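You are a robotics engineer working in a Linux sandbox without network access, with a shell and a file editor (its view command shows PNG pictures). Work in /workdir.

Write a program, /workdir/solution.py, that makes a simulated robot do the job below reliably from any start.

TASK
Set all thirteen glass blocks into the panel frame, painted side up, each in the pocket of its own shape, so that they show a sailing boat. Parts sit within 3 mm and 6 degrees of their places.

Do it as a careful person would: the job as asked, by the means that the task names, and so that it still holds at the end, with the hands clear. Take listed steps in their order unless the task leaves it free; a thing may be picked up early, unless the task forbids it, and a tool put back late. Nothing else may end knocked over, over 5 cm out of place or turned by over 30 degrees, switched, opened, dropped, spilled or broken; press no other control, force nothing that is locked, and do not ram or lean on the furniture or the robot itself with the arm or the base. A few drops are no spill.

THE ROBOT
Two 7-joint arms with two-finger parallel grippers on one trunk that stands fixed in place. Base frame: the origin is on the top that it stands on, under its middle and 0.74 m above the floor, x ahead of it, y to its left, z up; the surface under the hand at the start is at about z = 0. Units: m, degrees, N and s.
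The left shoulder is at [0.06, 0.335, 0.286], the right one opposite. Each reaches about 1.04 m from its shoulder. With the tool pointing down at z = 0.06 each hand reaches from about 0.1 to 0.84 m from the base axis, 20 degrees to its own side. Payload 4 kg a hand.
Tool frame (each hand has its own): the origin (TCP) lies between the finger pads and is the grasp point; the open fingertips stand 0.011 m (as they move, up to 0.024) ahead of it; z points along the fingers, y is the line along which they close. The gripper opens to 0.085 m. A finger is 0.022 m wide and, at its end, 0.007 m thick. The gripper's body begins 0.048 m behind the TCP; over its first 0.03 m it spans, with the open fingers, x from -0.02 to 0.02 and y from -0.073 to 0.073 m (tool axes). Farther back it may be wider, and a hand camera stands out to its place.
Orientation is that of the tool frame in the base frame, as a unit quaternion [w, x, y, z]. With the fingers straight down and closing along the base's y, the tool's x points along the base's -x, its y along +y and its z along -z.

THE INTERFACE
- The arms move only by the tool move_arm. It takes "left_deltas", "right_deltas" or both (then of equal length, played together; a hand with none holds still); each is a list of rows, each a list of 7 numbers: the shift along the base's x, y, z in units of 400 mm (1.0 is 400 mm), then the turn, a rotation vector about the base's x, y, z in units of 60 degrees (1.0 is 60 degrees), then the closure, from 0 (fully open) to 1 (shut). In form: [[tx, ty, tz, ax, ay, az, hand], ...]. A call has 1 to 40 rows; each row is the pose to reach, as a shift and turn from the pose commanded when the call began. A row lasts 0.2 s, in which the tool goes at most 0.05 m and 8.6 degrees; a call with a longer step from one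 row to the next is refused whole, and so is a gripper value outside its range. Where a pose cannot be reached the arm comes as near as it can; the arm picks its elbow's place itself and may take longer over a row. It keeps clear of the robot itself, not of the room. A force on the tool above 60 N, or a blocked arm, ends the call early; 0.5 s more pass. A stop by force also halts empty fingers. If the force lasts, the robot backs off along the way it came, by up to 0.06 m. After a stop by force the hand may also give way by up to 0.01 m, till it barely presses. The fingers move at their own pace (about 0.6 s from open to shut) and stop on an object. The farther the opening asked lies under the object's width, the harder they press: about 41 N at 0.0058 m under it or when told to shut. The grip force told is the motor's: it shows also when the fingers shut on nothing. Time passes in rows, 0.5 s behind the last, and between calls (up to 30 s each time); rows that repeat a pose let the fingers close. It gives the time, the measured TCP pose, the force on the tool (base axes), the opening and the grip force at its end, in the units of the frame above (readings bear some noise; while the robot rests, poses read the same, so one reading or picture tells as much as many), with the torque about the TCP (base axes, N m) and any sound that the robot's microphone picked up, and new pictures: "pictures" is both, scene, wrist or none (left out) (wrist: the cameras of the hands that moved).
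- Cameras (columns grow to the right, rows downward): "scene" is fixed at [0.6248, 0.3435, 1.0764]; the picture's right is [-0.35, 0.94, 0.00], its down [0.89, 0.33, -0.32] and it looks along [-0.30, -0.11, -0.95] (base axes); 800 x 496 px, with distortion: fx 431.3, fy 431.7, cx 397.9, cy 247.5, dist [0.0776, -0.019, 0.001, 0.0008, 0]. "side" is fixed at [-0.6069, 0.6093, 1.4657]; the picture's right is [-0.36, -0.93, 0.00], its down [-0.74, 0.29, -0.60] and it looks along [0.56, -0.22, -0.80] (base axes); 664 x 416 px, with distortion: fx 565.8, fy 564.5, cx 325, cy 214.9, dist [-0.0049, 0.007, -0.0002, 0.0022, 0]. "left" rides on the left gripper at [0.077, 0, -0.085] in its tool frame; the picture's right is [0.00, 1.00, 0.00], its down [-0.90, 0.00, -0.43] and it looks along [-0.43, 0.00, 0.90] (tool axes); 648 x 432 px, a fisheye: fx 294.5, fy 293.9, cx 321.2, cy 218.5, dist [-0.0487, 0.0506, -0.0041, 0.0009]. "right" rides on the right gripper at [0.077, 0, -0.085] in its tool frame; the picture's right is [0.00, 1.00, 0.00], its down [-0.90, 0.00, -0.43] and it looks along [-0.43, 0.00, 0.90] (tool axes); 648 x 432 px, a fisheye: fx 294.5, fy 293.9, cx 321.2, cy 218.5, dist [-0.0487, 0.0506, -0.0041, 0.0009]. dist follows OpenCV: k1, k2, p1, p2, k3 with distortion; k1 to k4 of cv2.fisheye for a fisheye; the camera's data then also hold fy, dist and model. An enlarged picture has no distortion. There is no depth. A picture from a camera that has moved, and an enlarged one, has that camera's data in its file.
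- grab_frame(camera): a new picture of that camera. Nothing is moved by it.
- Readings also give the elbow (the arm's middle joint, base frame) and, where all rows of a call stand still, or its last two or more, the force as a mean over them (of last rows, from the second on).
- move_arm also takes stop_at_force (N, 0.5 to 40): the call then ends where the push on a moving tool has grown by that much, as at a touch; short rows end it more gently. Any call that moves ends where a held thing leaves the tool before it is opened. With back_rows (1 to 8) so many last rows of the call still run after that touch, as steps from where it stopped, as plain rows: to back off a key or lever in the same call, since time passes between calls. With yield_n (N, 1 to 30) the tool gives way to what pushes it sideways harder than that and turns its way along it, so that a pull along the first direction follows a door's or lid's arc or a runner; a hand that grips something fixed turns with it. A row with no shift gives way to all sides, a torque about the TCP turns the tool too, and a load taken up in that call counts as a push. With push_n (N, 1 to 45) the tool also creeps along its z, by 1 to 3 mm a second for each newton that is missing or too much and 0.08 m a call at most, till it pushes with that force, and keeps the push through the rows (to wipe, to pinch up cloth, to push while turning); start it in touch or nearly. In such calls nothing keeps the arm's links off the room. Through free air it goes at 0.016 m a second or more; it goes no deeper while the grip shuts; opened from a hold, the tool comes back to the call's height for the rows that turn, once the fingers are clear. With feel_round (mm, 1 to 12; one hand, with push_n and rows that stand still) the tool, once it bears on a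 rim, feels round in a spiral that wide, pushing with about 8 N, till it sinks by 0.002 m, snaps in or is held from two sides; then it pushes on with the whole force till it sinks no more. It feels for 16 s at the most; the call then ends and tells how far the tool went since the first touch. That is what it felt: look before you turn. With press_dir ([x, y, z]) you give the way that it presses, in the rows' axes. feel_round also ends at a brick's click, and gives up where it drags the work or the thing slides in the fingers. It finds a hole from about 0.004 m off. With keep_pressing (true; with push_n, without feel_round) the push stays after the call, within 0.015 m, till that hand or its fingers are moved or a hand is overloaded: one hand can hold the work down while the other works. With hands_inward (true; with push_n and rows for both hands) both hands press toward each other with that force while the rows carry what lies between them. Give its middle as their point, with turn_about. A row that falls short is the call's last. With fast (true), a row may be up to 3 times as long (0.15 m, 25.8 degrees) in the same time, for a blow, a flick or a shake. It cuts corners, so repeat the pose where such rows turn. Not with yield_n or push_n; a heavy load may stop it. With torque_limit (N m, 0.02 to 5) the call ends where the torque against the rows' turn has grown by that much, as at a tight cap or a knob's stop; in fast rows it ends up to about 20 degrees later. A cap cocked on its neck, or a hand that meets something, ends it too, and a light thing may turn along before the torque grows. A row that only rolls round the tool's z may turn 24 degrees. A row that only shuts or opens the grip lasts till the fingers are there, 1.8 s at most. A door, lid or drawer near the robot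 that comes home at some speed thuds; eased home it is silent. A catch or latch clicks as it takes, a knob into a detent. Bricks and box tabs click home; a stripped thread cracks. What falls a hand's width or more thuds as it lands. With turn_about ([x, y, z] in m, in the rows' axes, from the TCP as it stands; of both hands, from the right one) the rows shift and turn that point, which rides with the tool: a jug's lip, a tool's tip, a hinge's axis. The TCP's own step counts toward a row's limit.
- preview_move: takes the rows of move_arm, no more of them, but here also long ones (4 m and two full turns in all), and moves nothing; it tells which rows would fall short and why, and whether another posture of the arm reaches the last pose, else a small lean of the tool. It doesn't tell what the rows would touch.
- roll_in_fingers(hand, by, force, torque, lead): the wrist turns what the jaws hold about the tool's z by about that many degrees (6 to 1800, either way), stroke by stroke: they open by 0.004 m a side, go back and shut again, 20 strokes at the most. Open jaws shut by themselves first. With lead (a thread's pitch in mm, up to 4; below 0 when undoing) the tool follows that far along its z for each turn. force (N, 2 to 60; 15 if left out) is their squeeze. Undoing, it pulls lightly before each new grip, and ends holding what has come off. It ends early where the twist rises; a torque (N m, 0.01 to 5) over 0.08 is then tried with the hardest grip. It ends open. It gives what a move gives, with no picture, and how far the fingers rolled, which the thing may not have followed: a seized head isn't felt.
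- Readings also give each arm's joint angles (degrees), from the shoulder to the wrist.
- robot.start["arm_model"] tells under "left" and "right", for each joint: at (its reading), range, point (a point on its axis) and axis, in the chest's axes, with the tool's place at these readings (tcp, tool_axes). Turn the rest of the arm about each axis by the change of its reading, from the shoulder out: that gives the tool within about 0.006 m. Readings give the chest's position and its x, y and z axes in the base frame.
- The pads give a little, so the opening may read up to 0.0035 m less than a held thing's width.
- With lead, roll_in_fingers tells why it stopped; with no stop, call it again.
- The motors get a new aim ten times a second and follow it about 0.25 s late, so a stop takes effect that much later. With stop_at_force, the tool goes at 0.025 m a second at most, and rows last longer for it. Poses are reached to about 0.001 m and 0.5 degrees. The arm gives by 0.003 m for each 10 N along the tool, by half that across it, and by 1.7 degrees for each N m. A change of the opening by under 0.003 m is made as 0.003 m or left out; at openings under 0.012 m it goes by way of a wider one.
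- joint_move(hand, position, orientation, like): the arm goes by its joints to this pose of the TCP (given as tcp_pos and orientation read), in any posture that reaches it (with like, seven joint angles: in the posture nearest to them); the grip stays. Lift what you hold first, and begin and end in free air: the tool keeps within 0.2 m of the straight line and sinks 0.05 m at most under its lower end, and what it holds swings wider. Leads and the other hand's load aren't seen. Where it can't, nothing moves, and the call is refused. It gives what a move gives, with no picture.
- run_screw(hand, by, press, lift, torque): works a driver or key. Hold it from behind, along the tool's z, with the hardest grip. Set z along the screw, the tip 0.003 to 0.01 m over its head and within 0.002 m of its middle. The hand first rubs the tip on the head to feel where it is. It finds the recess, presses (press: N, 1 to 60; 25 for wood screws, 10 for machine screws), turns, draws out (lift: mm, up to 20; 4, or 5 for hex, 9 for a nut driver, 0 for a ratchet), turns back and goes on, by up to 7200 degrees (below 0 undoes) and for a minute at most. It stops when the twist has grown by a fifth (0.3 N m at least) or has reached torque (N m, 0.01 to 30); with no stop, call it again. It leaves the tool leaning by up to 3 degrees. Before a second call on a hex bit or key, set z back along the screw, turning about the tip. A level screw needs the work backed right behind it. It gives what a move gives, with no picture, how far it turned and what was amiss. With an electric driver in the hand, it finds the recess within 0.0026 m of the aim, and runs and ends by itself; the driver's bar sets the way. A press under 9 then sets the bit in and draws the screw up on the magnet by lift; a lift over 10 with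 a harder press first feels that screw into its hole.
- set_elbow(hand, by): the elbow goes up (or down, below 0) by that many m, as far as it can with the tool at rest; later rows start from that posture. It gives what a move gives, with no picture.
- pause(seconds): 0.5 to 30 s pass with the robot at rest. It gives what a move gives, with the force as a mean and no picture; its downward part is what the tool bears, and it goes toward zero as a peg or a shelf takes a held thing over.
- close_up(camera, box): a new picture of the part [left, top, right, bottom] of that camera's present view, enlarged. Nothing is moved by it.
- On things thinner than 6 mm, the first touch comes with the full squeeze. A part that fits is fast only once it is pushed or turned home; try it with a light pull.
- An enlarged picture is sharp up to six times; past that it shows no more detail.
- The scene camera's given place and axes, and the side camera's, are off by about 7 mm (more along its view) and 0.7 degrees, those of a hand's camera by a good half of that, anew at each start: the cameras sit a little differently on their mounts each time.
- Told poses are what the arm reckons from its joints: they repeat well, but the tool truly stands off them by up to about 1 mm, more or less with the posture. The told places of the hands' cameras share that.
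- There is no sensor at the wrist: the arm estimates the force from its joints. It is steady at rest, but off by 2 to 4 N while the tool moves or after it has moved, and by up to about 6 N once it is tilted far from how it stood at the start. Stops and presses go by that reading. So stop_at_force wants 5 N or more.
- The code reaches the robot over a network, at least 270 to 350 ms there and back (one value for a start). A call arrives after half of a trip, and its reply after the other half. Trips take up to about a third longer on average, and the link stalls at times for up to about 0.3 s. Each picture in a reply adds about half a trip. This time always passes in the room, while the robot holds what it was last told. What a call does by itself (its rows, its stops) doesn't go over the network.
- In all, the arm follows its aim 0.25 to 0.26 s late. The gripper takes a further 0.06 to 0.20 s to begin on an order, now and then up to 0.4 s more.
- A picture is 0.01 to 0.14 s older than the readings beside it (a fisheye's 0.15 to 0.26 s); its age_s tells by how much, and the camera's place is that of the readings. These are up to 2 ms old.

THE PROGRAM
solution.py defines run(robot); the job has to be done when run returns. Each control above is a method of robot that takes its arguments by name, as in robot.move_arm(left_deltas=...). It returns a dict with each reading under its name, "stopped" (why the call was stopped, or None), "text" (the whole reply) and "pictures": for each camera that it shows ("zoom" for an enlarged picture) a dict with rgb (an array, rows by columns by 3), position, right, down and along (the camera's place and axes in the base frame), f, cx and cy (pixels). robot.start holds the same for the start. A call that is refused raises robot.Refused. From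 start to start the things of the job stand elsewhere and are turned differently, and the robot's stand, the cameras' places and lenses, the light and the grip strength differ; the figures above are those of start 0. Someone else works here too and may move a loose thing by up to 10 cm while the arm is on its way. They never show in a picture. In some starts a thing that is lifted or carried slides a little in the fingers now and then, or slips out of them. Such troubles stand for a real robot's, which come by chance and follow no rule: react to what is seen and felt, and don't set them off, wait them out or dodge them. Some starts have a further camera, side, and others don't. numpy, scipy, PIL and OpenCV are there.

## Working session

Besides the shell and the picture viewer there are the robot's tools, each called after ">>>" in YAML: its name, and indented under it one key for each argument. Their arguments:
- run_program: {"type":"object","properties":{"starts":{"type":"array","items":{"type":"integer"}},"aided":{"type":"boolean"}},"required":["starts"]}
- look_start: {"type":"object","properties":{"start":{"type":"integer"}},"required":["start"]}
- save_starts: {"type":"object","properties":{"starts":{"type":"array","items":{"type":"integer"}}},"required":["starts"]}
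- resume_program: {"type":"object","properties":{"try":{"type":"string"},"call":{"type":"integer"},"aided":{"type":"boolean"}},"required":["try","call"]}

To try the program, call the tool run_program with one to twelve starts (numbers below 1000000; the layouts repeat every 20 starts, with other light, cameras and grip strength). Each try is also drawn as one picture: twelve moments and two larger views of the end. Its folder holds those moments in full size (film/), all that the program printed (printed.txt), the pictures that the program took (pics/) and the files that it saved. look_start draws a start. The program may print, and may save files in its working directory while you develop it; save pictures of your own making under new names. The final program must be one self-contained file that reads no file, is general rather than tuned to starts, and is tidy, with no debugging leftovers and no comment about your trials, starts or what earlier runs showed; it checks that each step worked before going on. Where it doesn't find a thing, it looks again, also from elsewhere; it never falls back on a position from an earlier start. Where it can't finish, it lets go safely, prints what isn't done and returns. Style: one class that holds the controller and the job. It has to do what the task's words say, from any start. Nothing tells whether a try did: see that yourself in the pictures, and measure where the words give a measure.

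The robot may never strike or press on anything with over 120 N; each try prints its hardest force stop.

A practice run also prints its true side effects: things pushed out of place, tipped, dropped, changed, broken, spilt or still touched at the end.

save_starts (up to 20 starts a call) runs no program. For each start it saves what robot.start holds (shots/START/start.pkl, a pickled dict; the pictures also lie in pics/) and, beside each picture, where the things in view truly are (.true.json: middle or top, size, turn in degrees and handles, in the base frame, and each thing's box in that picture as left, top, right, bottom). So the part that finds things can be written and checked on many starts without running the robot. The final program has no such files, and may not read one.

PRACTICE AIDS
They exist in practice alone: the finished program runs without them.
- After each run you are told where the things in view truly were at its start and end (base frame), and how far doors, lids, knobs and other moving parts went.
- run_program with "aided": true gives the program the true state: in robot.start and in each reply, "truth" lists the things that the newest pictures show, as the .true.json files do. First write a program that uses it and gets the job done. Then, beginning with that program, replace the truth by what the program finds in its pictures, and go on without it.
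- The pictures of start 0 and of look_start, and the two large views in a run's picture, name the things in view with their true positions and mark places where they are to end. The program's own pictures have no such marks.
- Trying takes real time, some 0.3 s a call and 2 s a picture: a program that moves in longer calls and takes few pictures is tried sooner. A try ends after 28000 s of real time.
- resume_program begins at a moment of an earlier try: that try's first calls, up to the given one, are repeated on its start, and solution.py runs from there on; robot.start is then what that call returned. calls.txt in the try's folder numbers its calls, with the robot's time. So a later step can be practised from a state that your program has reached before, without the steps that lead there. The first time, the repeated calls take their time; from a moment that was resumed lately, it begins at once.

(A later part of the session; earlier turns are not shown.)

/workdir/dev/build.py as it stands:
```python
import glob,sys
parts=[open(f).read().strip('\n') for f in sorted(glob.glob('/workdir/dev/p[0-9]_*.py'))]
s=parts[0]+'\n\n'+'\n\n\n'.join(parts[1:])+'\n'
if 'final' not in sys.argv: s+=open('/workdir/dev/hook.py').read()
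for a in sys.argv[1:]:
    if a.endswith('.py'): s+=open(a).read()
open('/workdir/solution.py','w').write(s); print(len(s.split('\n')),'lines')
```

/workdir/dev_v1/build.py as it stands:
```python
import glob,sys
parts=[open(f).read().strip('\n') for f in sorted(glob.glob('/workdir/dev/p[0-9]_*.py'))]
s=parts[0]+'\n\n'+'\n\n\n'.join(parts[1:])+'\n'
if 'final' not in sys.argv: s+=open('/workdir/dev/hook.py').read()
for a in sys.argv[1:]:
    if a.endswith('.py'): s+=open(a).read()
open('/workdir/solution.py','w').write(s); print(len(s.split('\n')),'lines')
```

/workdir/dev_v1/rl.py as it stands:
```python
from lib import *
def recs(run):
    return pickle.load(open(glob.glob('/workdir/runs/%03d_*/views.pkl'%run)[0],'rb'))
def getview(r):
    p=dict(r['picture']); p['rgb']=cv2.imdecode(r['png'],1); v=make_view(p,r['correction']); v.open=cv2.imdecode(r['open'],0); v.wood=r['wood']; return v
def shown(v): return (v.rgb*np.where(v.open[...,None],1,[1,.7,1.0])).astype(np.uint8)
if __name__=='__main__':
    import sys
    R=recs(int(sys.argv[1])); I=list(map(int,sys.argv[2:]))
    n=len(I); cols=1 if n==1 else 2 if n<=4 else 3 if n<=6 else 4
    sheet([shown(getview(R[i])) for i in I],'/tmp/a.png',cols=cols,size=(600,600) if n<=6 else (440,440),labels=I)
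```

```bash
cd /workdir/dev; sed -n 1,330p p7_job.py
```

```text
# ----------------------------------------------------------------------------- the job

# Rows without filled neighbours leave more room for the fingers, so every other row comes first.
ORDER = sorted(SHAPES, key=lambda name: (0, 2, 3, 1).index(SHAPES[name].row))
MOST_TRIES = 10
TOUCH_FORCE = 8


class Glazier:
    """The controller of both arms and their cameras, and the job that they do."""

    def __init__(self, robot):
        self.robot = robot
        start = robot.start
        chest = pose(start["chest position"])
        chest[:3, :3] = Rotation.from_matrix(np.transpose(start["chest axes"])).as_matrix()
        self.arms = [SimpleNamespace(name=name, chain=make_chain(start["arm_model"][name], chest), closure=0.0)
                     for name in ("left", "right")]
        self.read(start)
        for arm in self.arms:
            arm.mount = inverse(arm.tool) @ told_pose(start["pictures"][arm.name])
        self.cameras = {name: SimpleNamespace(lens=lens_of(picture), correction=np.eye(4), wood=None)
                        for name, picture in start["pictures"].items()}
        self.fixed_cameras = [name for name in self.cameras if name not in ("left", "right")]
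        self.table = None  # the outline of the table
        self.frame = None  # the pose of the frame
        self.places = {}  # the poses of the loose blocks, as far as they are known
        self.seated = []  # the blocks that were seen in their pockets
        self.mirages = []  # names and poses of blocks that turned out not to be there
        self.setbacks = {name: [] for name in SHAPES}  # the kinds of grip that came to nothing
        self.tries = dict.fromkeys(SHAPES, 0)

    # ------------------------------------------------------------------------- moving

    def read(self, reply):
        for arm in self.arms:
            arm.tool = pose(reply[f"{arm.name}_tcp_pos"])
            arm.tool[:3, :3] = Rotation.from_quat(np.roll(reply[f"{arm.name}_orientation"], -1)).as_matrix()
            arm.joints = np.radians(reply[f"{arm.name}_joint angles"])
            arm.opening = reply[f"{arm.name}_width"]

    def other(self, arm):
        return self.arms[arm is self.arms[0]]

    def room_for(self, arm, with_other_arm=False):
        other = self.other(arm)
        balls = [TRUNK_BALLS, [HEAD_BALL], other.chain.column]
        if with_other_arm:
            balls.append(arm_balls(other.chain, other.joints))
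        return SimpleNamespace(outline=self.table, balls=np.vstack(balls))

    def play(self, arm, rows, **options):
        """Has an arm play some rows. Tells if it was neither refused nor stopped."""
        try:
            reply = self.robot.move_arm(**{f"{arm.name}_deltas": rows}, **options)
        except self.robot.Refused:
            return False
        self.read(reply)
        return not reply["stopped"]

    def move(self, arm, poses, opening=None, feeling=False):
        """Moves the tool through poses, if need be slowly and only until it touches. Tells if it arrived."""
        if opening is not None:
            arm.closure = closure_for(opening)
        steps, options = in_steps(arm.tool, poses) + poses[-1:], {"stop_at_force": TOUCH_FORCE} if feeling else {}
        for first in range(0, len(steps), 36):
            part = steps[first:first + 36]
            if not (self.play(arm, rows_through(arm.tool, part, arm.closure), **options)
                    and is_near(arm.tool, part[-1], 0.004, 2.5)):
                return False
        return True

    def set_opening(self, arm, opening):
        arm.closure = closure_for(opening)
        self.play(arm, [[0, 0, 0, 0, 0, 0, arm.closure]] * 3)

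    def rise(self, arm, by=HOVER):
        """Draws the tool back and up, slowly at first."""
        self.move(arm, [backed(arm.tool, height) for height in (0.004, RIM, by)])

    def in_reach(self, arm, poses):
        """Whether the robot itself holds that the tool can run through these poses."""
        orders = {f"{arm.name}_deltas": rows_through(arm.tool, poses, arm.closure)}
        try:
            return "fall short" not in self.robot.preview_move(**orders)["text"]
        except self.robot.Refused:
            return False

    def is_free(self, arm, poses):
        """Whether the arm stays clear of the room and of the other arm on its way through tool poses."""
        postures, able = follow(arm.chain, arm.joints[None], np.array([in_steps(arm.tool, poses)]))
        return able[0] and clearance(arm.chain, postures, self.room_for(arm, True), opening=arm.opening).min() > 0.003

    def swing(self, arm, way):
        """Leads an arm by its joints along a way, in pieces short enough that it cannot stray."""
        for start, end in zip(way, way[1:]):
            for joints in np.linspace(start, end, 2 + int(effort(start, end) / 0.9))[1:]:
                tool = forward(arm.chain, joints)[2]
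                try:
                    self.read(self.robot.joint_move(
                        hand=arm.name, position=tool[:3, 3].tolist(), like=np.degrees(joints).tolist(),
                        orientation=np.roll(Rotation.from_matrix(tool[:3, :3]).as_quat(), 1).tolist()))
                except self.robot.Refused:
                    return False
                if np.ptp(ball_centres(arm.chain, np.array([joints, arm.joints])), axis=0).max() > 0.04:
                    return False
        return True

    def stand_back(self, arm, balls):
        """Folds an arm away if it stands close to the space that some balls fill."""
        if ball_gap(ball_centres(arm.chain, arm.joints), BALL_RADII, balls) > EASY_GAP:
            return True
        rests = np.array([(heading, *fold, np.clip(arm.joints[6], -2.5, 2.5))
                          for heading in np.radians(np.arange(-150, 151, 15)) for fold in FOLDS])
        gap = ball_gap(ball_centres(arm.chain, rests), BALL_RADII, balls)
        cost = (tightness(np.minimum(gap, clearance(arm.chain, rests, self.room_for(arm), TRAVEL_FLOOR)))
                + 0.3 * effort(rests, arm.joints) - 4 * np.minimum(gap, 0.25))
        for best in np.argsort(cost)[:min(4, np.isfinite(cost).sum())]:
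            way = find_way(arm.chain, arm.joints, rests[best], self.room_for(arm, with_other_arm=True))
            if way is not None and self.swing(arm, way):
                return True
        return False

    def travel(self, arm, goal, onward=()):
        """Brings an empty hand's arm into a posture, with room for the postures that are to follow."""
        way = find_way(arm.chain, arm.joints, goal, self.room_for(arm))
        if way is None:
            return False
        swept = arm_balls(arm.chain, np.vstack([between(way, 14), *onward]))
        return self.stand_back(self.other(arm), swept) and self.swing(arm, way)

    def look_at(self, arms, point, distance, unlike=()):
        """Points one arm's camera at a point, if it can from another side than some headings. Returns that arm."""
        stands = np.array(list(itertools.product(np.radians(np.arange(0, 360, 30)), (0, 0.25, -0.35), (1, 1.4))))
        heading, pitch, farther = stands.T
        cost = np.abs(pitch) + 2 * farther + sum(2 * np.maximum(np.cos(heading - each) - 0.1, 0) for each in unlike)
        options = []
        for arm in arms:
            tools = np.array([pose(turn=(0, 0, yaw)) @ pose(turn=(0, tilt, 0)) @ POINTING_DOWN
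                              for yaw, tilt, _ in stands])
            cameras = tools @ arm.mount
            tools[:, :3, 3] = point - cameras[:, :3, 3] - distance * farther[:, None] * cameras[:, :3, 2]
            index, joints = solve_postures(arm.chain, tools, SWIVELS[:3])
            gap = clearance(arm.chain, joints, self.room_for(arm), TRAVEL_FLOOR)
            total = cost[index] + posture_cost(joints, arm.joints) + tightness(gap - 0.01)
            options += [(total[i], arm, joints[i], heading[index[i]]) for i in np.flatnonzero(np.isfinite(total))]
        for _, arm, joints, chosen in sorted(options, key=lambda option: option[0])[:5]:
            if self.travel(arm, joints):
                if arm.closure > 0:
                    self.set_opening(arm, FULL_OPENING)
                arm.heading = chosen
                return arm
        return None

    # ------------------------------------------------------------------------- seeing

    def view_of(self, name, picture, wide=True):
        """A camera's picture as a view in which the robot itself is left out."""
        camera = self.cameras[name]
        view = make_view(picture, camera.correction)
        for arm in self.arms:
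            if arm.name == name:
                for body in hand_bodies(arm.opening):
                    hide(view, apply(arm.tool, body))
            elif wide:
                hide_balls(view, arm_balls(arm.chain, arm.joints))
        if wide:
            hide_balls(view, np.vstack([TRUNK_BALLS, *(arm.chain.column for arm in self.arms)]))
        wood = wood_tone(view) if wide or camera.wood is None else None
        view.wood = camera.wood = camera.wood if wood is None else wood
        return view

    def wide_views(self, names):
        views = [self.view_of(name, self.robot.grab_frame(camera=name)["pictures"][name]) for name in names]
        return [view for view in views if view.wood is not None]

    def zoom(self, arm, points):
        """An enlarged view of some points through a hand's camera."""
        camera = self.cameras[arm.name]
        pixels = to_pixels(camera.lens, apply(inverse(arm.tool @ arm.mount @ camera.correction), points))
        low = np.clip(pixels.min(0), (70, 0), camera.lens.size - (180, 110))
        high = np.clip(pixels.max(0), low + 110, camera.lens.size - (70, 0))
        reply = self.robot.close_up(camera=arm.name, box=np.r_[low, high].astype(int).tolist())
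        return self.view_of(arm.name, reply["pictures"]["zoom"], wide=False)

    def table_points(self, spacing, margin):
        """A grid of points on the table that an arm can reach."""
        axes = [np.arange(low, high, spacing) for low, high in zip(self.table.min(0) + margin, self.table.max(0))]
        points = np.array(list(itertools.product(*axes)))
        reach = np.min([np.linalg.norm(points - arm.chain.shoulder[:2], axis=1) for arm in self.arms], 0)
        return points[(depth_inside(self.table, points) > margin - 0.001) & (reach < 0.85)]

    def sweep(self, near):
        """Yields wide views: first of the fixed cameras, then from over ever farther parts of the table."""
        yield self.wide_views(self.fixed_cameras)
        for point in sorted(self.table_points(0.24, 0.1), key=lambda point: np.linalg.norm(point - near[:2])):
            arm = self.look_at(self.arms, np.r_[point, 0], 0.33)
            if arm is not None:
                yield self.wide_views([arm.name, "scene"])

    def find_frame(self, views):
        """Finds the frame anywhere on the table in wide views."""
        middle, radius = (self.table.min(0) + self.table.max(0)) / 2, np.ptp(self.table, axis=0) / 2 - 0.16
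        for view in sorted(views, key=lambda view: view.pose[2, 3]):
            fit = spot_frame(view, middle, radius, np.radians(np.arange(0, 360, 4)), self.seated)
            if is_firm(fit) and fit.count > 300 - 20 * len(self.seated):
                self.frame = levelled(fit.pose, FRAME_TOP)
                return True
        return False

    def track_frame(self, view):
        """Measures the frame anew in a close view. Tells if it is still about where it was."""
        start, spread = levelled(self.frame, FRAME_TOP), (0.003, 0.003, 0.0003, 0.0015, 0.0015, 0.02)
        near, far = (fit_frame(view, start, spread, reach, self.seated) for reach in (0.002, 0.005))
        fit = near if is_firm(near) and near.count > 0.9 * far.count else far
        if is_firm(fit):
            self.frame = fit.pose
        return is_firm(fit)

    def calibrate(self, arm):
        """Finds how a hand's camera sits on its mount, from three views of the frame."""
        sights, headings = [], []
        for aim in ring(np.zeros(3), 0.045)[[0, 4, 8, 2, 6, 10, 1]]:
            if self.look_at([arm], apply(self.frame, aim), 0.26, headings[-2:]) is None:
                continue
            headings.append(arm.heading)
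            view = self.zoom(arm, apply(self.frame, at_height(inset(FRAME_OUTLINE, -0.02), 0)))
            fit = fit_frame(view, self.frame, (0.01, 0.01, 0.005, 0.015, 0.015, 0.04), 0.012)
            if not is_firm(fit):
                self.find_frame(self.wide_views([arm.name]))
                continue
            self.frame = levelled(fit.pose, FRAME_TOP)
            sights.append((view.told, inverse(view.pose) @ fit.pose))
            if len(sights) >= 3:
                correction, frame, miss = solve_mount(sights[-3:], self.frame)
                if miss < 4:
                    self.cameras[arm.name].correction, self.frame = correction, frame
                    return

    def get_bearings(self):
        """Finds the table, the frame and the blocks, and corrects the cameras on the frame."""
        views = {name: self.view_of(name, picture) for name, picture in self.robot.start["pictures"].items()}
        views = {name: view for name, view in views.items() if view.wood is not None}
        robot = np.vstack([balls for arm in self.arms for balls in (arm.chain.column, arm_balls(arm.chain, arm.joints))])
        self.table = table_outline(views.values(), robot)
        if not (self.find_frame(views.values()) or any(map(self.find_frame, self.sweep(self.table.mean(0))))):
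            return False
        for arm in self.arms:
            self.calibrate(arm)
        for name, view in views.items():
            camera = self.cameras[name]
            if name in self.fixed_cameras:
                fit = spot_frame(view, self.frame[:3, 3], 0.03, yaw_of(self.frame) + np.radians([-2, 0, 2]))
                if is_firm(fit) and is_near(fit.pose, self.frame, 0.035, 3):
                    camera.correction = inverse(view.told) @ self.frame @ inverse(fit.pose) @ view.pose
            view.pose = view.told @ camera.correction
        self.table = table_outline(views.values(), robot)
        self.survey(views.values())
        return True

    def survey(self, views):
        """Notes rough places for the blocks that are missing, from wide views."""
        names = [name for name in SHAPES if name not in self.seated and name not in self.places]
        sightings = []
        for view in map(copy_of, views):
            hide(view, apply(self.frame, prism(FRAME_OUTLINE, -FRAME_TOP, 0.014 if self.seated else 0)), margin=1)
            sightings += search_blocks(view, names, self.table.min(0), self.table.max(0))
        self.places.update(share_out([
            each for each in sightings
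            if depth_inside(self.table, each.pose[:2, 3]) > 0.02 and not self.is_mirage(each.name, each.pose)
            and all(apart(each.pose, place) > 0.028 for place in self.places.values())], names))

    def is_mirage(self, name, place):
        """Whether a block has been looked for in vain at a place more than once."""
        return sum(name == other and apart(place, where) < 0.02 for other, where in self.mirages) > 1

    def note(self, name, place):
        """Keeps the exact pose of a block, or counts it as seated."""
        self.places = {other: where for other, where in self.places.items()
                       if other != name and np.linalg.norm(where[:3, 3] - place[:3, 3]) > 0.02}
        if self.sits(name, place):
            self.seated.append(name)
        elif is_near(place, levelled(place, BLOCK_HEIGHT), 0.002, 2.5):
            self.places[name] = levelled(place, BLOCK_HEIGHT)
        else:
            self.places[name] = place

    def inspect(self, arm, name, point, radius):
        """Looks closely round a point and notes the blocks there. Tells if the named one is among them."""
        view, shape = self.zoom(arm, ring(point, radius)), SHAPES[name]
        place = fit_resting(view, shape, self.places[name]) if name in self.places else None
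        if place is None and view.wood is not None:
            loose = [other for other in SHAPES if other not in self.seated]
            flat = {each.name: exact for each in search_blocks(view, loose, point[:2] - radius, point[:2] + radius)
                    if (exact := fit_resting(view, SHAPES[each.name], each.pose)) is not None}
            place = flat.pop(name, None)
            for other, where in flat.items():
                self.note(other, where)
            if place is None:
                taken = [*flat.values(), *(self.seats(other)[0] for other in self.seated)]
                place = next((each for each in fits_anyhow(view, shape, point, radius) if not self.is_mirage(name, each)
                              and all(np.linalg.norm(each[:3, 3] - where[:3, 3]) > 0.018 for where in taken)), None)
        if place is None:
            return False
        if apart(place, self.frame) < 0.17:
            hide(view, apply(place, shape.corners))
            self.track_frame(view)
        self.note(name, place)
        return True

    def look_for(self, name, place):
        """Looks for a block round the pose that it last had, from several sides."""
        self.places[name], headings = place, []
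        for radius in (0.14, 0.1, 0.14):
            arm = self.look_at(self.arms, place[:3, 3], 0.26, headings)
            if arm is not None:
                headings.append(arm.heading)
                if self.inspect(arm, name, place[:3, 3], radius):
                    return True
        self.places.pop(name, None)
        self.mirages.append((name, place))
        return False

    def verify(self, arm, name, place, margin):
        """Measures a block from where the hand is. If it is not seen there, looks for it and returns False."""
        self.places[name] = place
        if self.inspect(arm, name, place[:3, 3], SHAPES[name].radius + margin):
            return True
        self.look_for(name, place)
```

```bash
cd /workdir/dev; sed -n 331,600p p7_job.py; cat hook.py x_drop.py
```

```text
        return False

    def search(self, name):
        """Looks for a missing block all over the table, and then on the frame."""
        for views in self.sweep(self.frame[:3, 3]):
            self.survey(views)
            if name in self.places:
                return True
        return self.look_for(name, self.seats(name)[0])

    # ------------------------------------------------------------------------- planning

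    def seats(self, name):
        """The poses in which a block sits in its pocket."""
        return [self.frame @ SHAPES[name].seat @ pose(turn=(0, 0, turn)) for turn in SHAPES[name].symmetries]

    def sits(self, name, place):
        return any(is_near(place, seat, 0.0025, 2.5) for seat in self.seats(name))

    def bodies(self, without):
        """The poses and outlines of all that stands on the table, but for one block."""
        places = {**self.places, **{name: self.seats(name)[0] for name in self.seated}}
        return [(self.frame, FRAME_OUTLINE)] + [(place, SHAPES[name].body) for name, place in places.items()
                                                if name != without]

    def fall_for(self, name, seat, grip):
        """How far above its pocket's floor a block has to be let go, for the fingers to touch nothing."""
        width = SHAPES[name].width
        return 0.001 - min(0, headroom(seat @ grip, finger_points(width, width + RELEASE_GAP), self.bodies(name), 0.001))

    def usable_grips(self, name, source, kinds, to_seat):
        """The best grip of each kind that leaves room for the fingers at the source, and at the seat if asked."""
        around = [body for body in self.bodies(name) if apart(body[0], source) < 0.25]
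        usable = []
        for kind in kinds:
            for grip in sorted(kind, key=lambda grip: grip.cost):
                fingers = finger_points(grip.width, grip.width + grip.spare)
                if headroom(source @ grip.pose, fingers, around, 0.003) > 0.001 and not (
                        to_seat and self.fall_for(name, self.seats(name)[0], grip.pose) > DEEPEST_FALL):
                    grip.cost += 0.6 * self.setbacks[name].count(grip.kind)
                    usable.append(grip)
                    break
        return usable

    def cheapest(self, source, grips, ways):
        plans = [best_carry(arm, self.room_for(arm), source, grips, ways) for arm in self.arms if grips and ways]
        return min(filter(None, plans), key=lambda plan: plan.cost, default=None)

    def carriers(self, place, grips):
        """For each arm that can lift a block at a place with one of the grips, its plan to do so."""
        plans = [best_carry(arm, self.room_for(arm), place, grips, ways_to(place, [place], False))
                 for arm in self.arms if grips]
        return list(filter(None, plans))

    def seating_grips(self, name, source, pitches):
        """The grips with which the fingers have room both at a source and at the block's seat."""
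        grips = self.usable_grips(name, source, grips_of(SHAPES[name], [0], pitches, [0]), to_seat=True)
        seats, gaps = self.seats(name), np.zeros(len(grips))
        for arm in self.arms if grips else ():
            index, joints = solve_postures(arm.chain, [seat @ grip.pose for grip in grips for seat in seats], SWIVELS)
            np.maximum.at(gaps, index // len(seats),
                          clearance(arm.chain, joints, self.room_for(arm), opening=SHAPES[name].width))
        for grip, gap in zip(grips, gaps):
            grip.cost += 0.5 * tightness(gap)
        return [grip for grip in grips if np.isfinite(grip.cost)]

    def direct_plan(self, name, source):
        """A plan to carry a block from a source to its pocket: with the hand upright if that is easy."""
        for pitches, winding in (((0,), False), (PITCHES, True)):
            ways = ways_to(source, self.seats(name), winding)
            plan = self.cheapest(source, self.seating_grips(name, source, pitches), ways)
            if plan and plan.gap > 0.03 and plan.grip.cost < 0.5:
                break
        return plan

    def relay_plan(self, name, source):
        """A plan to carry a block to a free place from which it can be taken to its pocket."""
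        kinds = grips_of(SHAPES[name], (0, -25, 25, -50, 50, 90), range(-40, 51, 10), (0, -10, 10, -20, 20))
        grips, seat = self.usable_grips(name, source, kinds, to_seat=False), self.seats(name)[0]
        takers = self.carriers(source, grips)
        setters = self.carriers(seat, self.seating_grips(name, raised(seat, HOVER), PITCHES))
        if not (takers and setters):
            return None
        points = self.table_points(0.03, 0.13)
        free = np.linalg.norm(points, axis=1) > 0.2
        for place, polygon in self.bodies(name):
            free &= depth_inside(apply(place, at_height(polygon, 0))[:, :2], points) < -SHAPES[name].radius - 0.025
        cost = 0.2 * np.linalg.norm(points - source[:2, 3], axis=1) + 0.1 * np.linalg.norm(points - seat[:2, 3], axis=1)
        for plans in (takers, setters):
            cost += np.min([8 * (np.linalg.norm(points - plan.arm.chain.shoulder[:2], axis=1) - 0.48) ** 2
                            + 0.1 * plan.cost for plan in plans], 0)
        for _ in range(8):
            if not free.any():
                break
            point = points[free][cost[free].argmin()]
            free &= np.linalg.norm(points - point, axis=1) > 0.08
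            goals = [flat_pose(*point, BLOCK_HEIGHT, yaw_of(source) + turn) for turn in np.radians(np.arange(0, 360, 45))]
            ways = []
            for way in sorted(ways_to(source, goals, False), key=lambda way: way.cost)[:8]:
                onward = self.direct_plan(name, way.goal)
                if onward:
                    way.cost += onward.cost + RELAY_COST
                    ways.append(way)
            plan = self.cheapest(source, grips, ways)
            if plan:
                return plan
        return None

    def plan_for(self, name):
        plans = [self.direct_plan(name, self.places[name])]
        if plans[0] is None or plans[0].cost > RELAY_COST + 1.5:
            plans.append(self.relay_plan(name, self.places[name]))
        return min(filter(None, plans), key=lambda plan: plan.cost, default=None)

    # ------------------------------------------------------------------------- handling

    def holds(self, arm):
        return arm.opening > SQUEEZED + 0.004

    def take(self, arm, name, source, grip):
        """Lowers the hand round a block and grips it. If that fails, the hand lets go and comes up again."""
        above, tool = arm.tool, source @ grip.pose
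        if (self.move(arm, [backed(tool, HOVER), backed(tool, 0.035)], opening=grip.width + grip.spare)
                and self.move(arm, [backed(tool, RIM), tool], feeling=True)):
            self.set_opening(arm, SQUEEZED)
            if self.holds(arm) and arm.opening < grip.width + 0.002:
                return True
            self.mirages.append((name, source))
            self.set_opening(arm, grip.width + grip.spare)
        self.rise(arm, above[2, 3] - arm.tool[2, 3])
        return False

    def let_go(self, arm, name, place):
        """Opens the fingers a little, lifts the hand and looks where the block has come to rest."""
        self.set_opening(arm, arm.opening + RELEASE_GAP)
        self.rise(arm)
        self.verify(arm, name, place, 0.04)

    def set_down(self, arm, name, place, grip):
        """Lowers the held block until it rests, and lets go."""
        self.move(arm, [backed(place @ grip, height) for height in (RIM, -0.001)], feeling=True)
        self.let_go(arm, name, place)

    def insert(self, arm, name, grip):
        """Measures the held block and the frame in one picture, and lowers the block into its pocket."""
        shape = SHAPES[name]
        for lean in ((0.12, 0, 0), (-0.12, 0, 0), (0, 0.12, 0), (0, -0.12, 0)) * 2:
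            held = arm.tool @ inverse(grip)
            view = self.zoom(arm, np.vstack([apply(held, prism(inset(shape.body, -0.012), 0, 0)),
                                             ring(self.seats(name)[0][:3, 3] - (0, 0, 0.014), shape.radius + 0.03)]))
            measured = fit_held(view, shape, held)
            if measured is not None:
                held, grip = measured, inverse(measured) @ arm.tool
            hide(view, apply(held, prism(inset(shape.body, -0.001), -BLOCK_HEIGHT, 0)))
            tracked = self.track_frame(view)
            if not (tracked or self.find_frame(self.wide_views([arm.name, *self.fixed_cameras]))):
                return False
            seat = max(self.seats(name), key=lambda seat: seat[:3, 0] @ held[:3, 0])
            waiting = backed(seat @ grip, CARRY_HEIGHT - SEATED_TOP) @ inverse(grip)
            if measured is None or not tracked:
                waiting = waiting @ pose((0, 0, 0.005), lean)
            elif is_near(held, waiting, 0.012, 10):
                fall = self.fall_for(name, seat, grip)
                if fall > DEEPEST_FALL + 0.001:
                    return False
                if self.lower(arm, waiting @ grip, seat @ grip, fall) and self.holds(arm):
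                    self.let_go(arm, name, seat)
                    return True
                self.move(arm, [raised(arm.tool, 0.004), backed(seat @ grip, RIM + 0.002), waiting @ grip])
            if not (self.holds(arm) and self.is_free(arm, [waiting @ grip]) and self.move(arm, [waiting @ grip])):
                return False
        return False

    def lower(self, arm, waiting, seated, fall):
        """Lowers a block into its pocket, feeling round if it bears on the rim. Tells if it may be let go."""
        rim, deep_enough = backed(seated, RIM), seated[2, 3] + max(fall + 0.0015, DEEPEST_FALL)
        if self.move(arm, [waiting, rim], feeling=True):
            self.move(arm, [rim, backed(seated, fall)], feeling=True)
            if self.holds(arm) and arm.tool[2, 3] > deep_enough:
                self.play(arm, [[0, 0, 0, 0, 0, 0, arm.closure]] * 2,
                          push_n=TOUCH_FORCE, press_dir=[0, 0, -1], feel_round=4)
        return arm.tool[2, 3] < deep_enough

    def transfer(self, name, plan):
        """Carries out a plan, as far as what is seen and felt agrees with it."""
        arm, grip = plan.arm, plan.grip.pose
        self.setbacks[name].append(plan.grip.kind)
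        if not (self.travel(arm, plan.postures[1], plan.postures) and self.verify(arm, name, plan.source, 0.03)):
            return
        source = self.places.get(name)
        if source is None or not is_near(source, plan.source, 0.012, 10):
            self.setbacks[name].pop()
            return
        tools = list(stations(source, plan.way, grip))
        if not self.in_reach(arm, tools):
            return
        if not self.take(arm, name, source, plan.grip):
            self.verify(arm, name, source, 0.08)
            return
        del self.places[name]
        path = [raised(tools[0], 0.004), *tools[2:-3]]
        if self.move(arm, path) and self.holds(arm):
            if plan.way.goal[2, 3] < SEATED_TOP - 0.003:
                self.setbacks[name].clear()
                self.set_down(arm, name, plan.way.goal, grip)
                return
            if self.insert(arm, name, grip):
                return
        if self.holds(arm):
            reached = min(range(2, len(path)), key=lambda i: np.linalg.norm(path[i] - arm.tool))
            self.move(arm, path[reached:1:-1])
        if self.holds(arm):
            self.set_down(arm, name, source, grip)
        else:
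            place = levelled(arm.tool @ inverse(grip), BLOCK_HEIGHT)
            print(f"The {name} block slipped out of the fingers.")
            self.rise(arm, 0.05)
            self.look_for(name, place)

    # ------------------------------------------------------------------------- the job

    def next_step(self, names):
        """Moves the first block for which there is a plan, or else searches for one that is missing."""
        for name in names:
            if name in self.places and (plan := self.plan_for(name)):
                self.tries[name] += 1
                self.transfer(name, plan)
                return
        name = min(names, key=lambda name: (name in self.places, self.tries[name]))
        found = self.look_for(name, self.places[name]) if name in self.places else self.search(name)
        self.tries[name] += 2 if found else 4

    def check_panel(self):
        """Looks over the seated blocks once more. Tells if all of them still sit in their pockets."""
        doubtful = list(self.seated)
        arm = self.look_at(self.arms, self.frame[:3, 3], 0.24)
        if arm is not None and not self.track_frame(self.zoom(arm, ring(self.frame[:3, 3], 0.15))):
            self.find_frame(self.wide_views([arm.name, *self.fixed_cameras]))
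        for corner in FRAME_OUTLINE if arm is not None else ():
            view = self.zoom(arm, apply(self.frame, at_height(0.4 * corner + 0.65 * FRAME_OUTLINE, 0.014)))
            for name in list(doubtful):
                place = fit_resting(view, SHAPES[name], self.seats(name)[0])
                if place is not None and self.sits(name, place):
                    doubtful.remove(name)
        for name in doubtful:
            self.seated.remove(name)
            self.look_for(name, self.seats(name)[0])
        return all(name in self.seated for name in doubtful)

    def work(self):
        if not self.get_bearings():
            print("Not done: the frame was not found, so no block is set.")
            return
        for _ in range(3):
            while names := [name for name in ORDER if name not in self.seated and self.tries[name] < MOST_TRIES]:
                self.next_step(names)
            if self.check_panel():
                break
        for arm in self.arms:
            self.stand_back(arm, np.array([[*self.frame[:3, 3], 0.25]]))
        missing = [name for name in ORDER if name not in self.seated]
        print(f"Not done: these blocks are not in their pockets: {', '.join(missing)}." if missing
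              else "All thirteen blocks sit in their pockets.")


def run(robot):
    Glazier(robot).work()


# ======================= development hook (not part of the final program)
import pickle as _pk, time as _tm, traceback as _tb
_LOG=open('trace.txt','w'); _REC=[]; _ST=SimpleNamespace(n=0,t=0,depth=0,truth={},pic=None)
def _say(*a):
    print('%3d %6.1f'%(_ST.n,_ST.t),'  '*_ST.depth+' '.join(str(x) for x in a),file=_LOG,flush=True)
def _p(x):
    if isinstance(x,np.ndarray) and x.shape==(4,4): return '<%.1f %.1f %.1f y%.1f t%.1f>'%(*(x[:3,3]*1000),np.degrees(yaw_of(x)),np.degrees(tilt_of(x)))
    if isinstance(x,np.ndarray): return str(np.round(x,3).tolist()) if x.size<8 else 'arr%s'%(x.shape,)
    if isinstance(x,SimpleNamespace):
        if hasattr(x,'way'): return 'plan(%s kind=%s gcost=%.2f turn=%.0f b=%s l=%s gap=%.3f cost=%.2f q=%s goal=%s)'%(x.arm.name,np.round(np.degrees(x.grip.kind)).tolist(),x.grip.cost,np.degrees(x.way.turn),x.way.bulge,x.way.lag,x.gap,x.cost,np.round(np.degrees(x.postures[1])).tolist(),_p(x.way.goal))
        if hasattr(x,'support'): return 'fit(%s s=%.2f n=%d e=%.2f %s)'%(_p(x.pose),x.support,x.count,x.error,{k:round(v,2) for k,v in x.groups.items()})
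        return getattr(x,'name','ns')
    if isinstance(x,(list,tuple)): return '['+', '.join(_p(y) for y in x[:3])+(' ..%d'%len(x) if len(x)>3 else '')+']'
    if isinstance(x,float): return '%.4f'%x
    return str(x)[:60]
def _wrap(f,name,skip,pre):
    def g(*a,**k):
        if pre: _say(name,*[_p(x) for x in a[skip:]])
        _ST.depth+=1; t=_tm.process_time()
        try: r=f(*a,**k)
        finally: _ST.depth-=1
        t=_tm.process_time()-t
        if not pre or r is not None: _say('=',name,*([] if pre else [_p(x) for x in a[skip:skip+1]]),'->',_p(r),'(%.1fs)'%t if t>.5 else '')
        return r
    return g
for _n in 'transfer insert lower let_go set_down take look_for search inspect calibrate check_panel find_frame look_at'.split(): setattr(Glazier,_n,_wrap(getattr(Glazier,_n),_n,1,True))
for _n in 'direct_plan relay_plan stand_back travel in_reach is_free'.split(): setattr(Glazier,_n,_wrap(getattr(Glazier,_n),_n,1,False))
for _n in 'fit_frame fit_resting fit_held fits_anyhow solve_mount'.split(): globals()[_n]=_wrap(globals()[_n],_n,1,False)
_fp=fit_paint
def fit_paint(view,shape,*a):
    r=_fp(view,shape,*a)
    if r.support>.55 or _ST.depth<0: _say('paint',shape.name,_p(r))
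    return r
_vo=Glazier.view_of
def _view_of(self,name,picture,wide=True):
    v=_vo(self,name,picture,wide)
    _REC.append(dict(call=_ST.n,cam=name,wide=wide,picture={k:x for k,x in picture.items() if k!='rgb'},correction=self.cameras[name].correction,wood=v.wood,
        png=cv2.imencode('.png',np.asarray(picture['rgb']))[1],open=cv2.imencode('.png',v.open)[1],frame=self.frame,places=dict(self.places),seated=list(self.seated),table=self.table,
        arms={a.name:(a.tool,a.joints,a.opening) for a in self.arms},truth=_ST.truth))
    _say('view',len(_REC)-1,name,'wide' if wide else 'zoom')
    return v
Glazier.view_of=_view_of
_no=Glazier.note
def _note(self,name,place):
    _no(self,name,place)
    t=min((twist_of(inverse(s)@place) for s in self.seats(name)),key=np.linalg.norm)
    _say('note',name,_p(place),'SEATED' if name in self.seated else '',(np.round(t[:3]*1000,2),np.round(np.degrees(t[3:]),2)) if np.linalg.norm(t[:3])<.03 else '')
Glazier.note=_note
class _Robot:
    def __init__(s,r): s.r=r; s.start=r.start; s.Refused=r.Refused
    def __getattr__(s,n):
        def f(**k):
            try: r=getattr(s.r,n)(**k)
            except s.Refused as e:
                _say('REFUSED',n,e,k if n=='joint_move' else ''); raise
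            _ST.n+=1; _ST.t=r.get('time_s',_ST.t)
            if 'truth' in r: _ST.truth=r['truth']
            h=k.get('hand') or ('left' if 'left_deltas' in k else 'right')
            if n in('move_arm','joint_move'):
                extra=[l for l in r['text'].split('\n') if not any(l.startswith(p) for p in('time_s','left_','right_','chest','left joints allow','right joints allow'))]
                _say(n+('(feel_round)' if 'feel_round' in k else ''),h,len(k.get(h+'_deltas',[])) or '',r[h+'_tcp_pos'],'w',r[h+'_width'],'F',r[h+'_contact_force'],'g',r[h+'_grip_force'],'q',r[h+'_joint angles'],
                     'dq %.1f dx %.0f'%(np.abs(np.array(k['like'])-r[h+'_joint angles']).max(),1000*np.ptp(ball_centres(_ST.g.arms[h=='right'].chain,np.radians([k['like'],r[h+'_joint angles']])),axis=0).max()) if 'like' in k else '','STOP '+str(r['stopped']) if r['stopped'] else '',*extra)
            elif n=='preview_move' and 'fall short' in r['text']: _say(n,r['text'][:500])
            return r
        return f
def run(robot):
    t=_tm.time()
    try: _ST.g=Glazier(_Robot(robot)); _ST.g.work()
    except Exception: _tb.print_exc(); _say(_tb.format_exc())
    finally:
        _pk.dump(_REC,open('views.pkl','wb')); print('calls',_ST.n,'views',len(_REC),'robot time %.0f'%_ST.t,'real %.0f'%(_tm.time()-t),'cpu %.0f'%_tm.process_time())

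_mv=Glazier.move; _dropped={}; _rng=np.random.default_rng(int(abs(hash(str(np.round(_tm.time())))))%1000)
def _move(self,arm,poses,opening=None,feeling=False):
    n=len(self.seated)
    if len(poses)>15 and self.holds(arm) and n>=3 and _dropped.get(n,0)<1 and apart(poses[-1],self.frame)<.13 and apart(poses[0],self.frame)>.14:
        _dropped[n]=_dropped.get(n,0)+1
        steps=in_steps(arm.tool,poses); fine=[shifted(a,(b[:3,3]-a[:3,3])*t) for a,b in zip(steps,steps[1:]) for t in (0,.25,.5,.75)]
        d=[depth_inside(FRAME_OUTLINE,apply(inverse(self.frame),p[:3,3])) for p in fine]
        want=_rng.uniform(-.012,.02) if _rng.random()<.7 else _rng.uniform(.02,.05)
        k=next((i for i,x in enumerate(d) if x>want),len(d)-1)
        _say('DROP at depth %.0f'%(d[k]*1000))
        _mv(self,arm,steps[:k//4+1]+[fine[k]]); self.set_opening(arm,arm.opening+.004); self.set_opening(arm,SQUEEZED)
        return False
    return _mv(self,arm,poses,opening,feeling)
Glazier.move=_move
```

```bash
cd /workdir/dev; cat rl.py drops.py anom.py t_dv.py show.py lib.py; ls /workdir/runs; nproc; free -g
```

```text
from lib import *
def recs(run):
    """run: '011_start5' or 11"""
    pat='%03d_*'%run if isinstance(run,int) else run
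    return pickle.load(open(glob.glob('/workdir/runs/%s/views.pkl'%pat)[0],'rb'))
def getview(r):
    p=dict(r['picture']); p['rgb']=cv2.imdecode(r['png'],1); v=make_view(p,r['correction']); v.open=cv2.imdecode(r['open'],0); v.wood=r['wood']; return v
def shown(v): return (v.rgb*np.where(v.open[...,None],1,[1,.7,1.0])).astype(np.uint8)
if __name__=='__main__':
    import sys
    R=recs(sys.argv[1]); I=list(map(int,sys.argv[2:]))
    n=len(I); cols=1 if n==1 else 2 if n<=4 else 3 if n<=6 else 4
    sheet([shown(getview(R[i])) for i in I],'/tmp/a.png',cols=cols,size=(700,700) if n<=4 else (600,600) if n<=6 else (440,440),labels=I)
from rl import *
import sys,re
TORD=['navy','teal','blue','aqua','red','green','left sky','white','orange','right sky','pale blue','cream','yellow']
def tmatch(tr,name):
    b=SHAPES[name].body; sz=np.ptp(b,axis=0)
    c=[t for t in tr if 'block' in t['name']]
    if len(c)==13: return c[TORD.index(name)]
    c=[t for t in c if abs(t['size'][0]-sz[0])<.0012 and abs(t['size'][1]-sz[1])<.0012]
    return c[0] if c else None
if __name__=='__main__':
  for f in sorted(glob.glob('/workdir/runs/%s*/trace.txt'%sys.argv[1])):
    run=f.split('/')[-2]; R=recs(run); print('==',run); L=open(f).read().split('\n'); name=None
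    for i,l in enumerate(L):
        m=re.search(r'transfer (.*) plan',l)
        if m: name=m.group(1)
        if 'DROP' in l or 'left the tool' in l:
            v=next(int(re.search(r'view (\d+)',x).group(1)) for x in L[i:] if re.search(r'view (\d+)',x))
            t=tmatch(R[v]['truth'],name)
            j=next((j for j in range(i,len(L)) if '= look_for' in L[j]),len(L)-1)
            notes=[x[11:].strip() for x in L[i:j] if 'note '+name in x]
            nv=sum(' view ' in x for x in L[i:j])
            print(l[:4],name,l[11:].strip()[:18],'view',v,nv,'| true',t and (t['centre'],t['yaw'],'tilt',t['tilt'],t['foot_top_z']),'|',notes[-1:] )
import sys,glob,re,numpy as np
for pat in sys.argv[1:]:
  for f in sorted(glob.glob('/workdir/runs/%s*/trace.txt'%pat)):
    print('=====',f.split('/')[-2]); cur=''; offs=[]; F=[]; ctx=''; slides=[]; fin=False; sup=[]
    for l in open(f):
        l=l.rstrip(); t=l[11:].strip(); head=l[:10]
        m=re.match(r'transfer (.*) plan\((.*?) gcost',t)
        if m: cur=m.group(1)+' '+m.group(2).replace('kind=','').replace('.0','')
        if t.startswith('check_panel'): fin=True; cur='final'
        for k in ('take','lower','set_down','let_go','insert'):
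            if t.startswith(k+' '): ctx=k
        m=re.search(r'SEATED \(array\(\[(.*?)\]\), array\(\[(.*?)\]',t)
        if m: offs.append([float(x) for x in (m.group(1)+','+m.group(2)).split(',')])
        m=re.search(r'F \[(.*?)\]',t)
        if m: F.append((round(float(np.linalg.norm([float(x) for x in m.group(1).split(',')])),1),head.split()[0],ctx))
        m=re.search(r'fit_held .* -> <\S+ \S+ (\S+) y\S+ t(\S+)>',t)
        if m: slides.append('%.0f/%.0f'%(66-float(m.group(1)),float(m.group(2))))
        m=re.search(r'= fit_frame .* s=(\S+) n=(\d+)',t)
        if m and cur and int(m.group(2)): sup.append((float(m.group(1)),int(m.group(2))))
        m=re.search(r' dx (\d+)',t)
        bad=('feel_round' in t or 'STOP' in t or 'REFUSED' in t or 'fall short' in t or 'Traceback' in t or re.search(r'= (fit_held|take|lower|insert|is_free|in_reach|travel|stand_back|inspect|look_for|find_frame|search).*-> (None|False)',t)
             or t.startswith(('look_for','search ','find_frame','set_down')) and cur and not (cur=='final' and t.startswith('look_for')) or 'fits_anyhow' in t or (m and float(m.group(1))>20))
        if bad: print(head,'[%s]'%cur,re.sub(r' q \[.*?\]','',t)[:190])
    o=np.abs(np.array(offs or [[0]*6])); print('  seated max',o.max(0).round(1).tolist(),'F',sorted(F)[-3:],'\n  held',' '.join(slides),'\n  frame min',sorted(sup)[:3],min(sup or [(0,0)],key=lambda x:x[1]))
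from drops import *
cases=[('014_start40',37,'right sky',3),('014_start40',44,'cream',3),('014_start42',65,'cream',3),('014_start49',31,'orange',3),('014_start49',80,'red',3),('014_start48',88,'green',3),('014_start40',59,'red',2),('014_start42',29,'white',2),('014_start49',59,'pale blue',2)]
ims=[];lab=[]; RR={}
for run,v,n,k in cases:
    R=RR.setdefault(run,None) or recs(run); RR[run]=R
    t=tmatch(R[v]['truth'],n)
    for i in range(v,v+k):
        view=getview(R[i]); c=np.array(t['centre']); uv=project(view,c); r=view.lens.focus[0]*.06/np.linalg.norm(view.pose[:3,3]-c)
        M=np.array([[150/r,0,150-uv[0]*150/r],[0,150/r,150-uv[1]*150/r]]); ims.append(cv2.warpAffine(view.rgb.astype(np.uint8),M,(300,300),flags=cv2.INTER_CUBIC)); lab.append('%s %d t%d'%(n,i,t['tilt']))
sheet(ims,'/tmp/a.png',cols=6,labels=lab)
import cv2,numpy as np
def sheet(ims,path,cols=3,size=None,rgb=True,labels=None):
    ims=[np.ascontiguousarray(i[...,::-1] if rgb and i.ndim==3 else i) for i in ims]
    ims=[cv2.cvtColor(i,cv2.COLOR_GRAY2BGR) if i.ndim==2 else i for i in ims]
    if size is None: size=(ims[0].shape[1],ims[0].shape[0])
    ims=[cv2.resize(i,size,interpolation=cv2.INTER_AREA if i.shape[1]>size[0] else cv2.INTER_CUBIC) for i in ims]
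    if labels:
        for i,l in zip(ims,labels): cv2.putText(i,str(l),(3,14),0,0.45,(0,255,255),1)
    while len(ims)%cols: ims.append(np.zeros_like(ims[0]))
    cv2.imwrite(path,np.vstack([np.hstack(ims[k:k+cols]) for k in range(0,len(ims),cols)]))
import glob,os,pickle,json
for _f in sorted(glob.glob('/workdir/dev/p[0-9]*_*.py')): exec(compile(open(_f).read(),_f,'exec'))
from common import load
from show import sheet
np.set_printoptions(precision=3,suppress=True,linewidth=170)
TN={'skyA':'left sky','skyB':'right sky','pale':'pale blue'}
NAMES=list(SHAPES)
def tpose(name,t):
    if name=='frame': return flat_pose(*t['centre'][:2],FRAME_TOP,np.radians(t['yaw']))
    b=SHAPES[name].body; c=(b.min(0)+b.max(0))/2
    return flat_pose(*t['centre'][:2],t['foot_top_z'][1],np.radians(t['yaw']))@pose((-c[0],-c[1],0))
def truth(s):
    d,th=load(s)
    return d,{TN.get(n,n):tpose(TN.get(n,n),t) for n,t in th.items()}
def rawview(p): return SimpleNamespace(lens=lens_of(p),pose=told_pose(p),rgb=p['rgb'])
def draw(im,view,poly,T,col=(255,0,255),z=0,k=1):
    pts=outline(poly,0.01,0)[0]; uv=(project(view,apply(T,at_height(pts,z)))+.5)*k-.5
    cv2.polylines(im,[np.round(np.clip(uv,-3000,3000)*16).astype(np.int32)],True,col,1,cv2.LINE_AA,4)
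def chest_of(d):
    c=pose(d['chest position']); c[:3,:3]=Rotation.from_matrix(np.array(d['chest axes']).T).as_matrix(); return c
def tool_of(r,h):
    t=pose(r[h+'_tcp_pos']); t[:3,:3]=Rotation.from_quat(np.roll(r[h+'_orientation'],-1)).as_matrix(); return t
002_start17
003_start17
004_start17
005_start17
008_start4
009_start0
010_start5
011_start11
011_start2
011_start3
011_start5
012_start21
012_start26
012_start27
012_start28
012_start29
012_start30
012_start32
012_start33
013_start34
013_start35
013_start36
013_start37
013_start38
013_start39
014_start40
014_start42
014_start48
014_start49
2
               total        used        free      shared  buff/cache   available
Mem:               3           0           2           0           1           3
Swap:              0           0           0
```

```bash
cd /workdir/dev; python3 build.py final; python3 drops.py 014 | cut -c1-230; python3 t_dv.py
```

```text
1562 lines
== 014_start40
 85  left sky DROP at depth 4 view 22 1 | true ([0.512, 0.078, 0.011], -44.0, 'tilt', 0, [0.0, 0.022]) | ['note left sky <509.1 80.6 22.1 y-44.5 t0.0>']
112  white DROP at depth 22 view 27 1 | true ([0.415, 0.055, 0.026], -132.0, 'tilt', 0, [0.015, 0.037]) | ['note white <412.2 52.1 37.0 y-132.7 t1.5>']
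139  orange DROP at depth 15 view 32 1 | true ([0.452, 0.308, 0.021], -134.0, 'tilt', 36, [-0.001, 0.043]) | ['note orange <459.9 314.1 25.8 y-134.4 t36.7>']
166  right sky DROP at depth -10 view 37 3 | true ([0.363, 0.018, 0.022], 148.0, 'tilt', 90, [0.0, 0.045]) | []
198  cream DROP at depth 11 view 44 3 | true ([0.623, 0.151, 0.011], -153.0, 'tilt', 90, [-0.013, 0.034]) | []
228  aqua DROP at depth 25 view 51 2 | true ([0.445, 0.249, 0.018], -134.0, 'tilt', 0, [0.007, 0.029]) | ['note aqua <446.4 253.4 23.8 y-133.6 t0.1>  (array([ 0.06, -2.1 , -5.33]), array([0.01, 0.1 , 0.8 ]))']
268  red DROP at depth 16 view 59 1 | true ([0.567, 0.097, 0.011], -134.0, 'tilt', 180, [0.0, 0.022]) | ['note red <568.8 99.3 23.4 y45.7 t0.3>']
== 014_start42
 89  left sky DROP at depth 18 view 24 1 | true ([0.336, 0.066, 0.022], -86.0, 'tilt', 12, [0.006, 0.038]) | ['note left sky <336.3 66.0 32.7 y-86.2 t12.7>  (array([-1.75, -0.17,  3.57]), array([ 0.62, 12.69,  2.73]))']
119  white DROP at depth 4 view 29 1 | true ([0.237, -0.216, 0.011], 99.0, 'tilt', 180, [0.0, 0.022]) | ['note white <220.9 -195.6 44.9 y-72.1 t29.1>']
228  right sky DROP at depth -2 view 58 3 | true ([0.216, -0.149, 0.023], -117.0, 'tilt', 90, [0.0, 0.046]) | []
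262  cream DROP at depth 47 view 65 3 | true ([0.285, 0.057, 0.023], -134.0, 'tilt', 83, [0.001, 0.045]) | []
297  aqua DROP at depth 31 view 72 1 | true ([0.301, 0.072, 0.033], -87.0, 'tilt', 40, [0.013, 0.053]) | ['note aqua <294.8 74.1 40.5 y-89.4 t21.1>  (array([-10.91,  10.45,  11.55]), array([20.76, -3.7 , -0.46]))']
330  green DROP at depth 4 view 78 1 | true ([0.305, -0.141, 0.021], -89.0, 'tilt', 25, [0.0, 0.042]) | ['note green <303.2 -150.9 27.0 y-88.7 t23.1>']
== 014_start48
 75  left sky DROP at depth 22 view 20 1 | true ([0.406, -0.099, 0.026], -97.0, 'tilt', 0, [0.015, 0.037]) | ['note left sky <406.8 -95.4 36.8 y-97.2 t2.0>']
149  orange DROP at depth 31 view 42 1 | true ([0.331, -0.044, 0.04], -109.0, 'tilt', 0, [0.029, 0.051]) | ['note orange <331.9 -40.4 50.8 y-109.3 t0.5>']
199  right sky DROP at depth 12 view 56 1 | true ([0.334, -0.218, 0.026], -108.0, 'tilt', 0, [0.015, 0.037]) | ['note right sky <331.6 -221.1 33.3 y-107.8 t0.3>  (array([16.32, -8.27,  4.32]), array([ -0.23,  -0.06, -16.96]))']
226  pale blue DROP at depth 25 view 61 1 | true ([0.381, -0.21, 0.032], -27.0, 'tilt', 25, [0.006, 0.057]) | ['note pale blue <383.4 -208.0 43.4 y-24.6 t24.6>']
257  cream DROP at depth 46 view 66 1 | true ([0.373, -0.057, 0.04], -68.0, 'tilt', 0, [0.029, 0.051]) | ['note cream <374.0 -59.9 50.7 y-67.9 t2.6>']
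293  aqua DROP at depth 30 view 74 1 | true ([0.289, -0.05, 0.022], -91.0, 'tilt', 15, [0.007, 0.037]) | ['note aqua <292.2 -46.1 32.4 y-90.7 t14.3>  (array([0.29, 1.78, 3.29]), array([-14.21,   1.73,   0.11]))']
330  red DROP at depth 35 view 81 1 | true ([0.331, -0.033, 0.04], -131.0, 'tilt', 0, [0.029, 0.051]) | ['note red <331.8 -31.3 50.4 y-131.2 t2.9>']
371  green DROP at depth 6 view 88 3 | true ([0.208, -0.214, 0.025], 180.0, 'tilt', 40, [-0.001, 0.051]) | []
== 014_start49
 79  left sky DROP at depth 17 view 21 1 | true ([0.443, 0.32, 0.022], -135.0, 'tilt', 12, [0.007, 0.038]) | ['note left sky <445.9 327.0 22.5 y-134.4 t0.1>  (array([-0.74,  1.95, -6.29]), array([0.07, 0.1 , 0.99]))']
122  orange DROP at depth 42 view 31 3 | true ([0.487, 0.291, 0.034], 142.0, 'tilt', 93, [0.007, 0.06]) | []
194  right sky move_arm right 23  view 54 1 | true ([0.528, 0.098, 0.011], -33.0, 'tilt', 0, [0.0, 0.022]) | ['note right sky <531.3 96.7 22.2 y-32.8 t0.2>']
218  pale blue DROP at depth -9 view 59 3 | true ([0.303, 0.143, 0.019], -37.0, 'tilt', 90, [0.0, 0.039]) | []
252  yellow DROP at depth 16 view 66 1 | true ([0.425, 0.368, 0.032], -154.0, 'tilt', 24, [0.009, 0.055]) | ['note yellow <420.4 370.2 40.0 y24.1 t24.8>']
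279  aqua DROP at depth 32 view 71 1 | true ([0.391, 0.357, 0.026], -137.0, 'tilt', 0, [0.015, 0.037]) | ['note aqua <394.2 357.1 35.5 y-136.2 t2.5>  (array([14.09, -4.61,  6.4 ]), array([ 1.74,  1.88, -0.84]))']
304  aqua move_arm left 23 [ view 75 1 | true ([0.524, 0.394, 0.011], -151.0, 'tilt', 0, [0.0, 0.022]) | ['note aqua <527.0 393.5 21.3 y-151.0 t0.1>']
329  red DROP at depth -8 view 80 3 | true ([0.519, 0.224, 0.016], -135.0, 'tilt', 90, [0.0, 0.033]) | []
```

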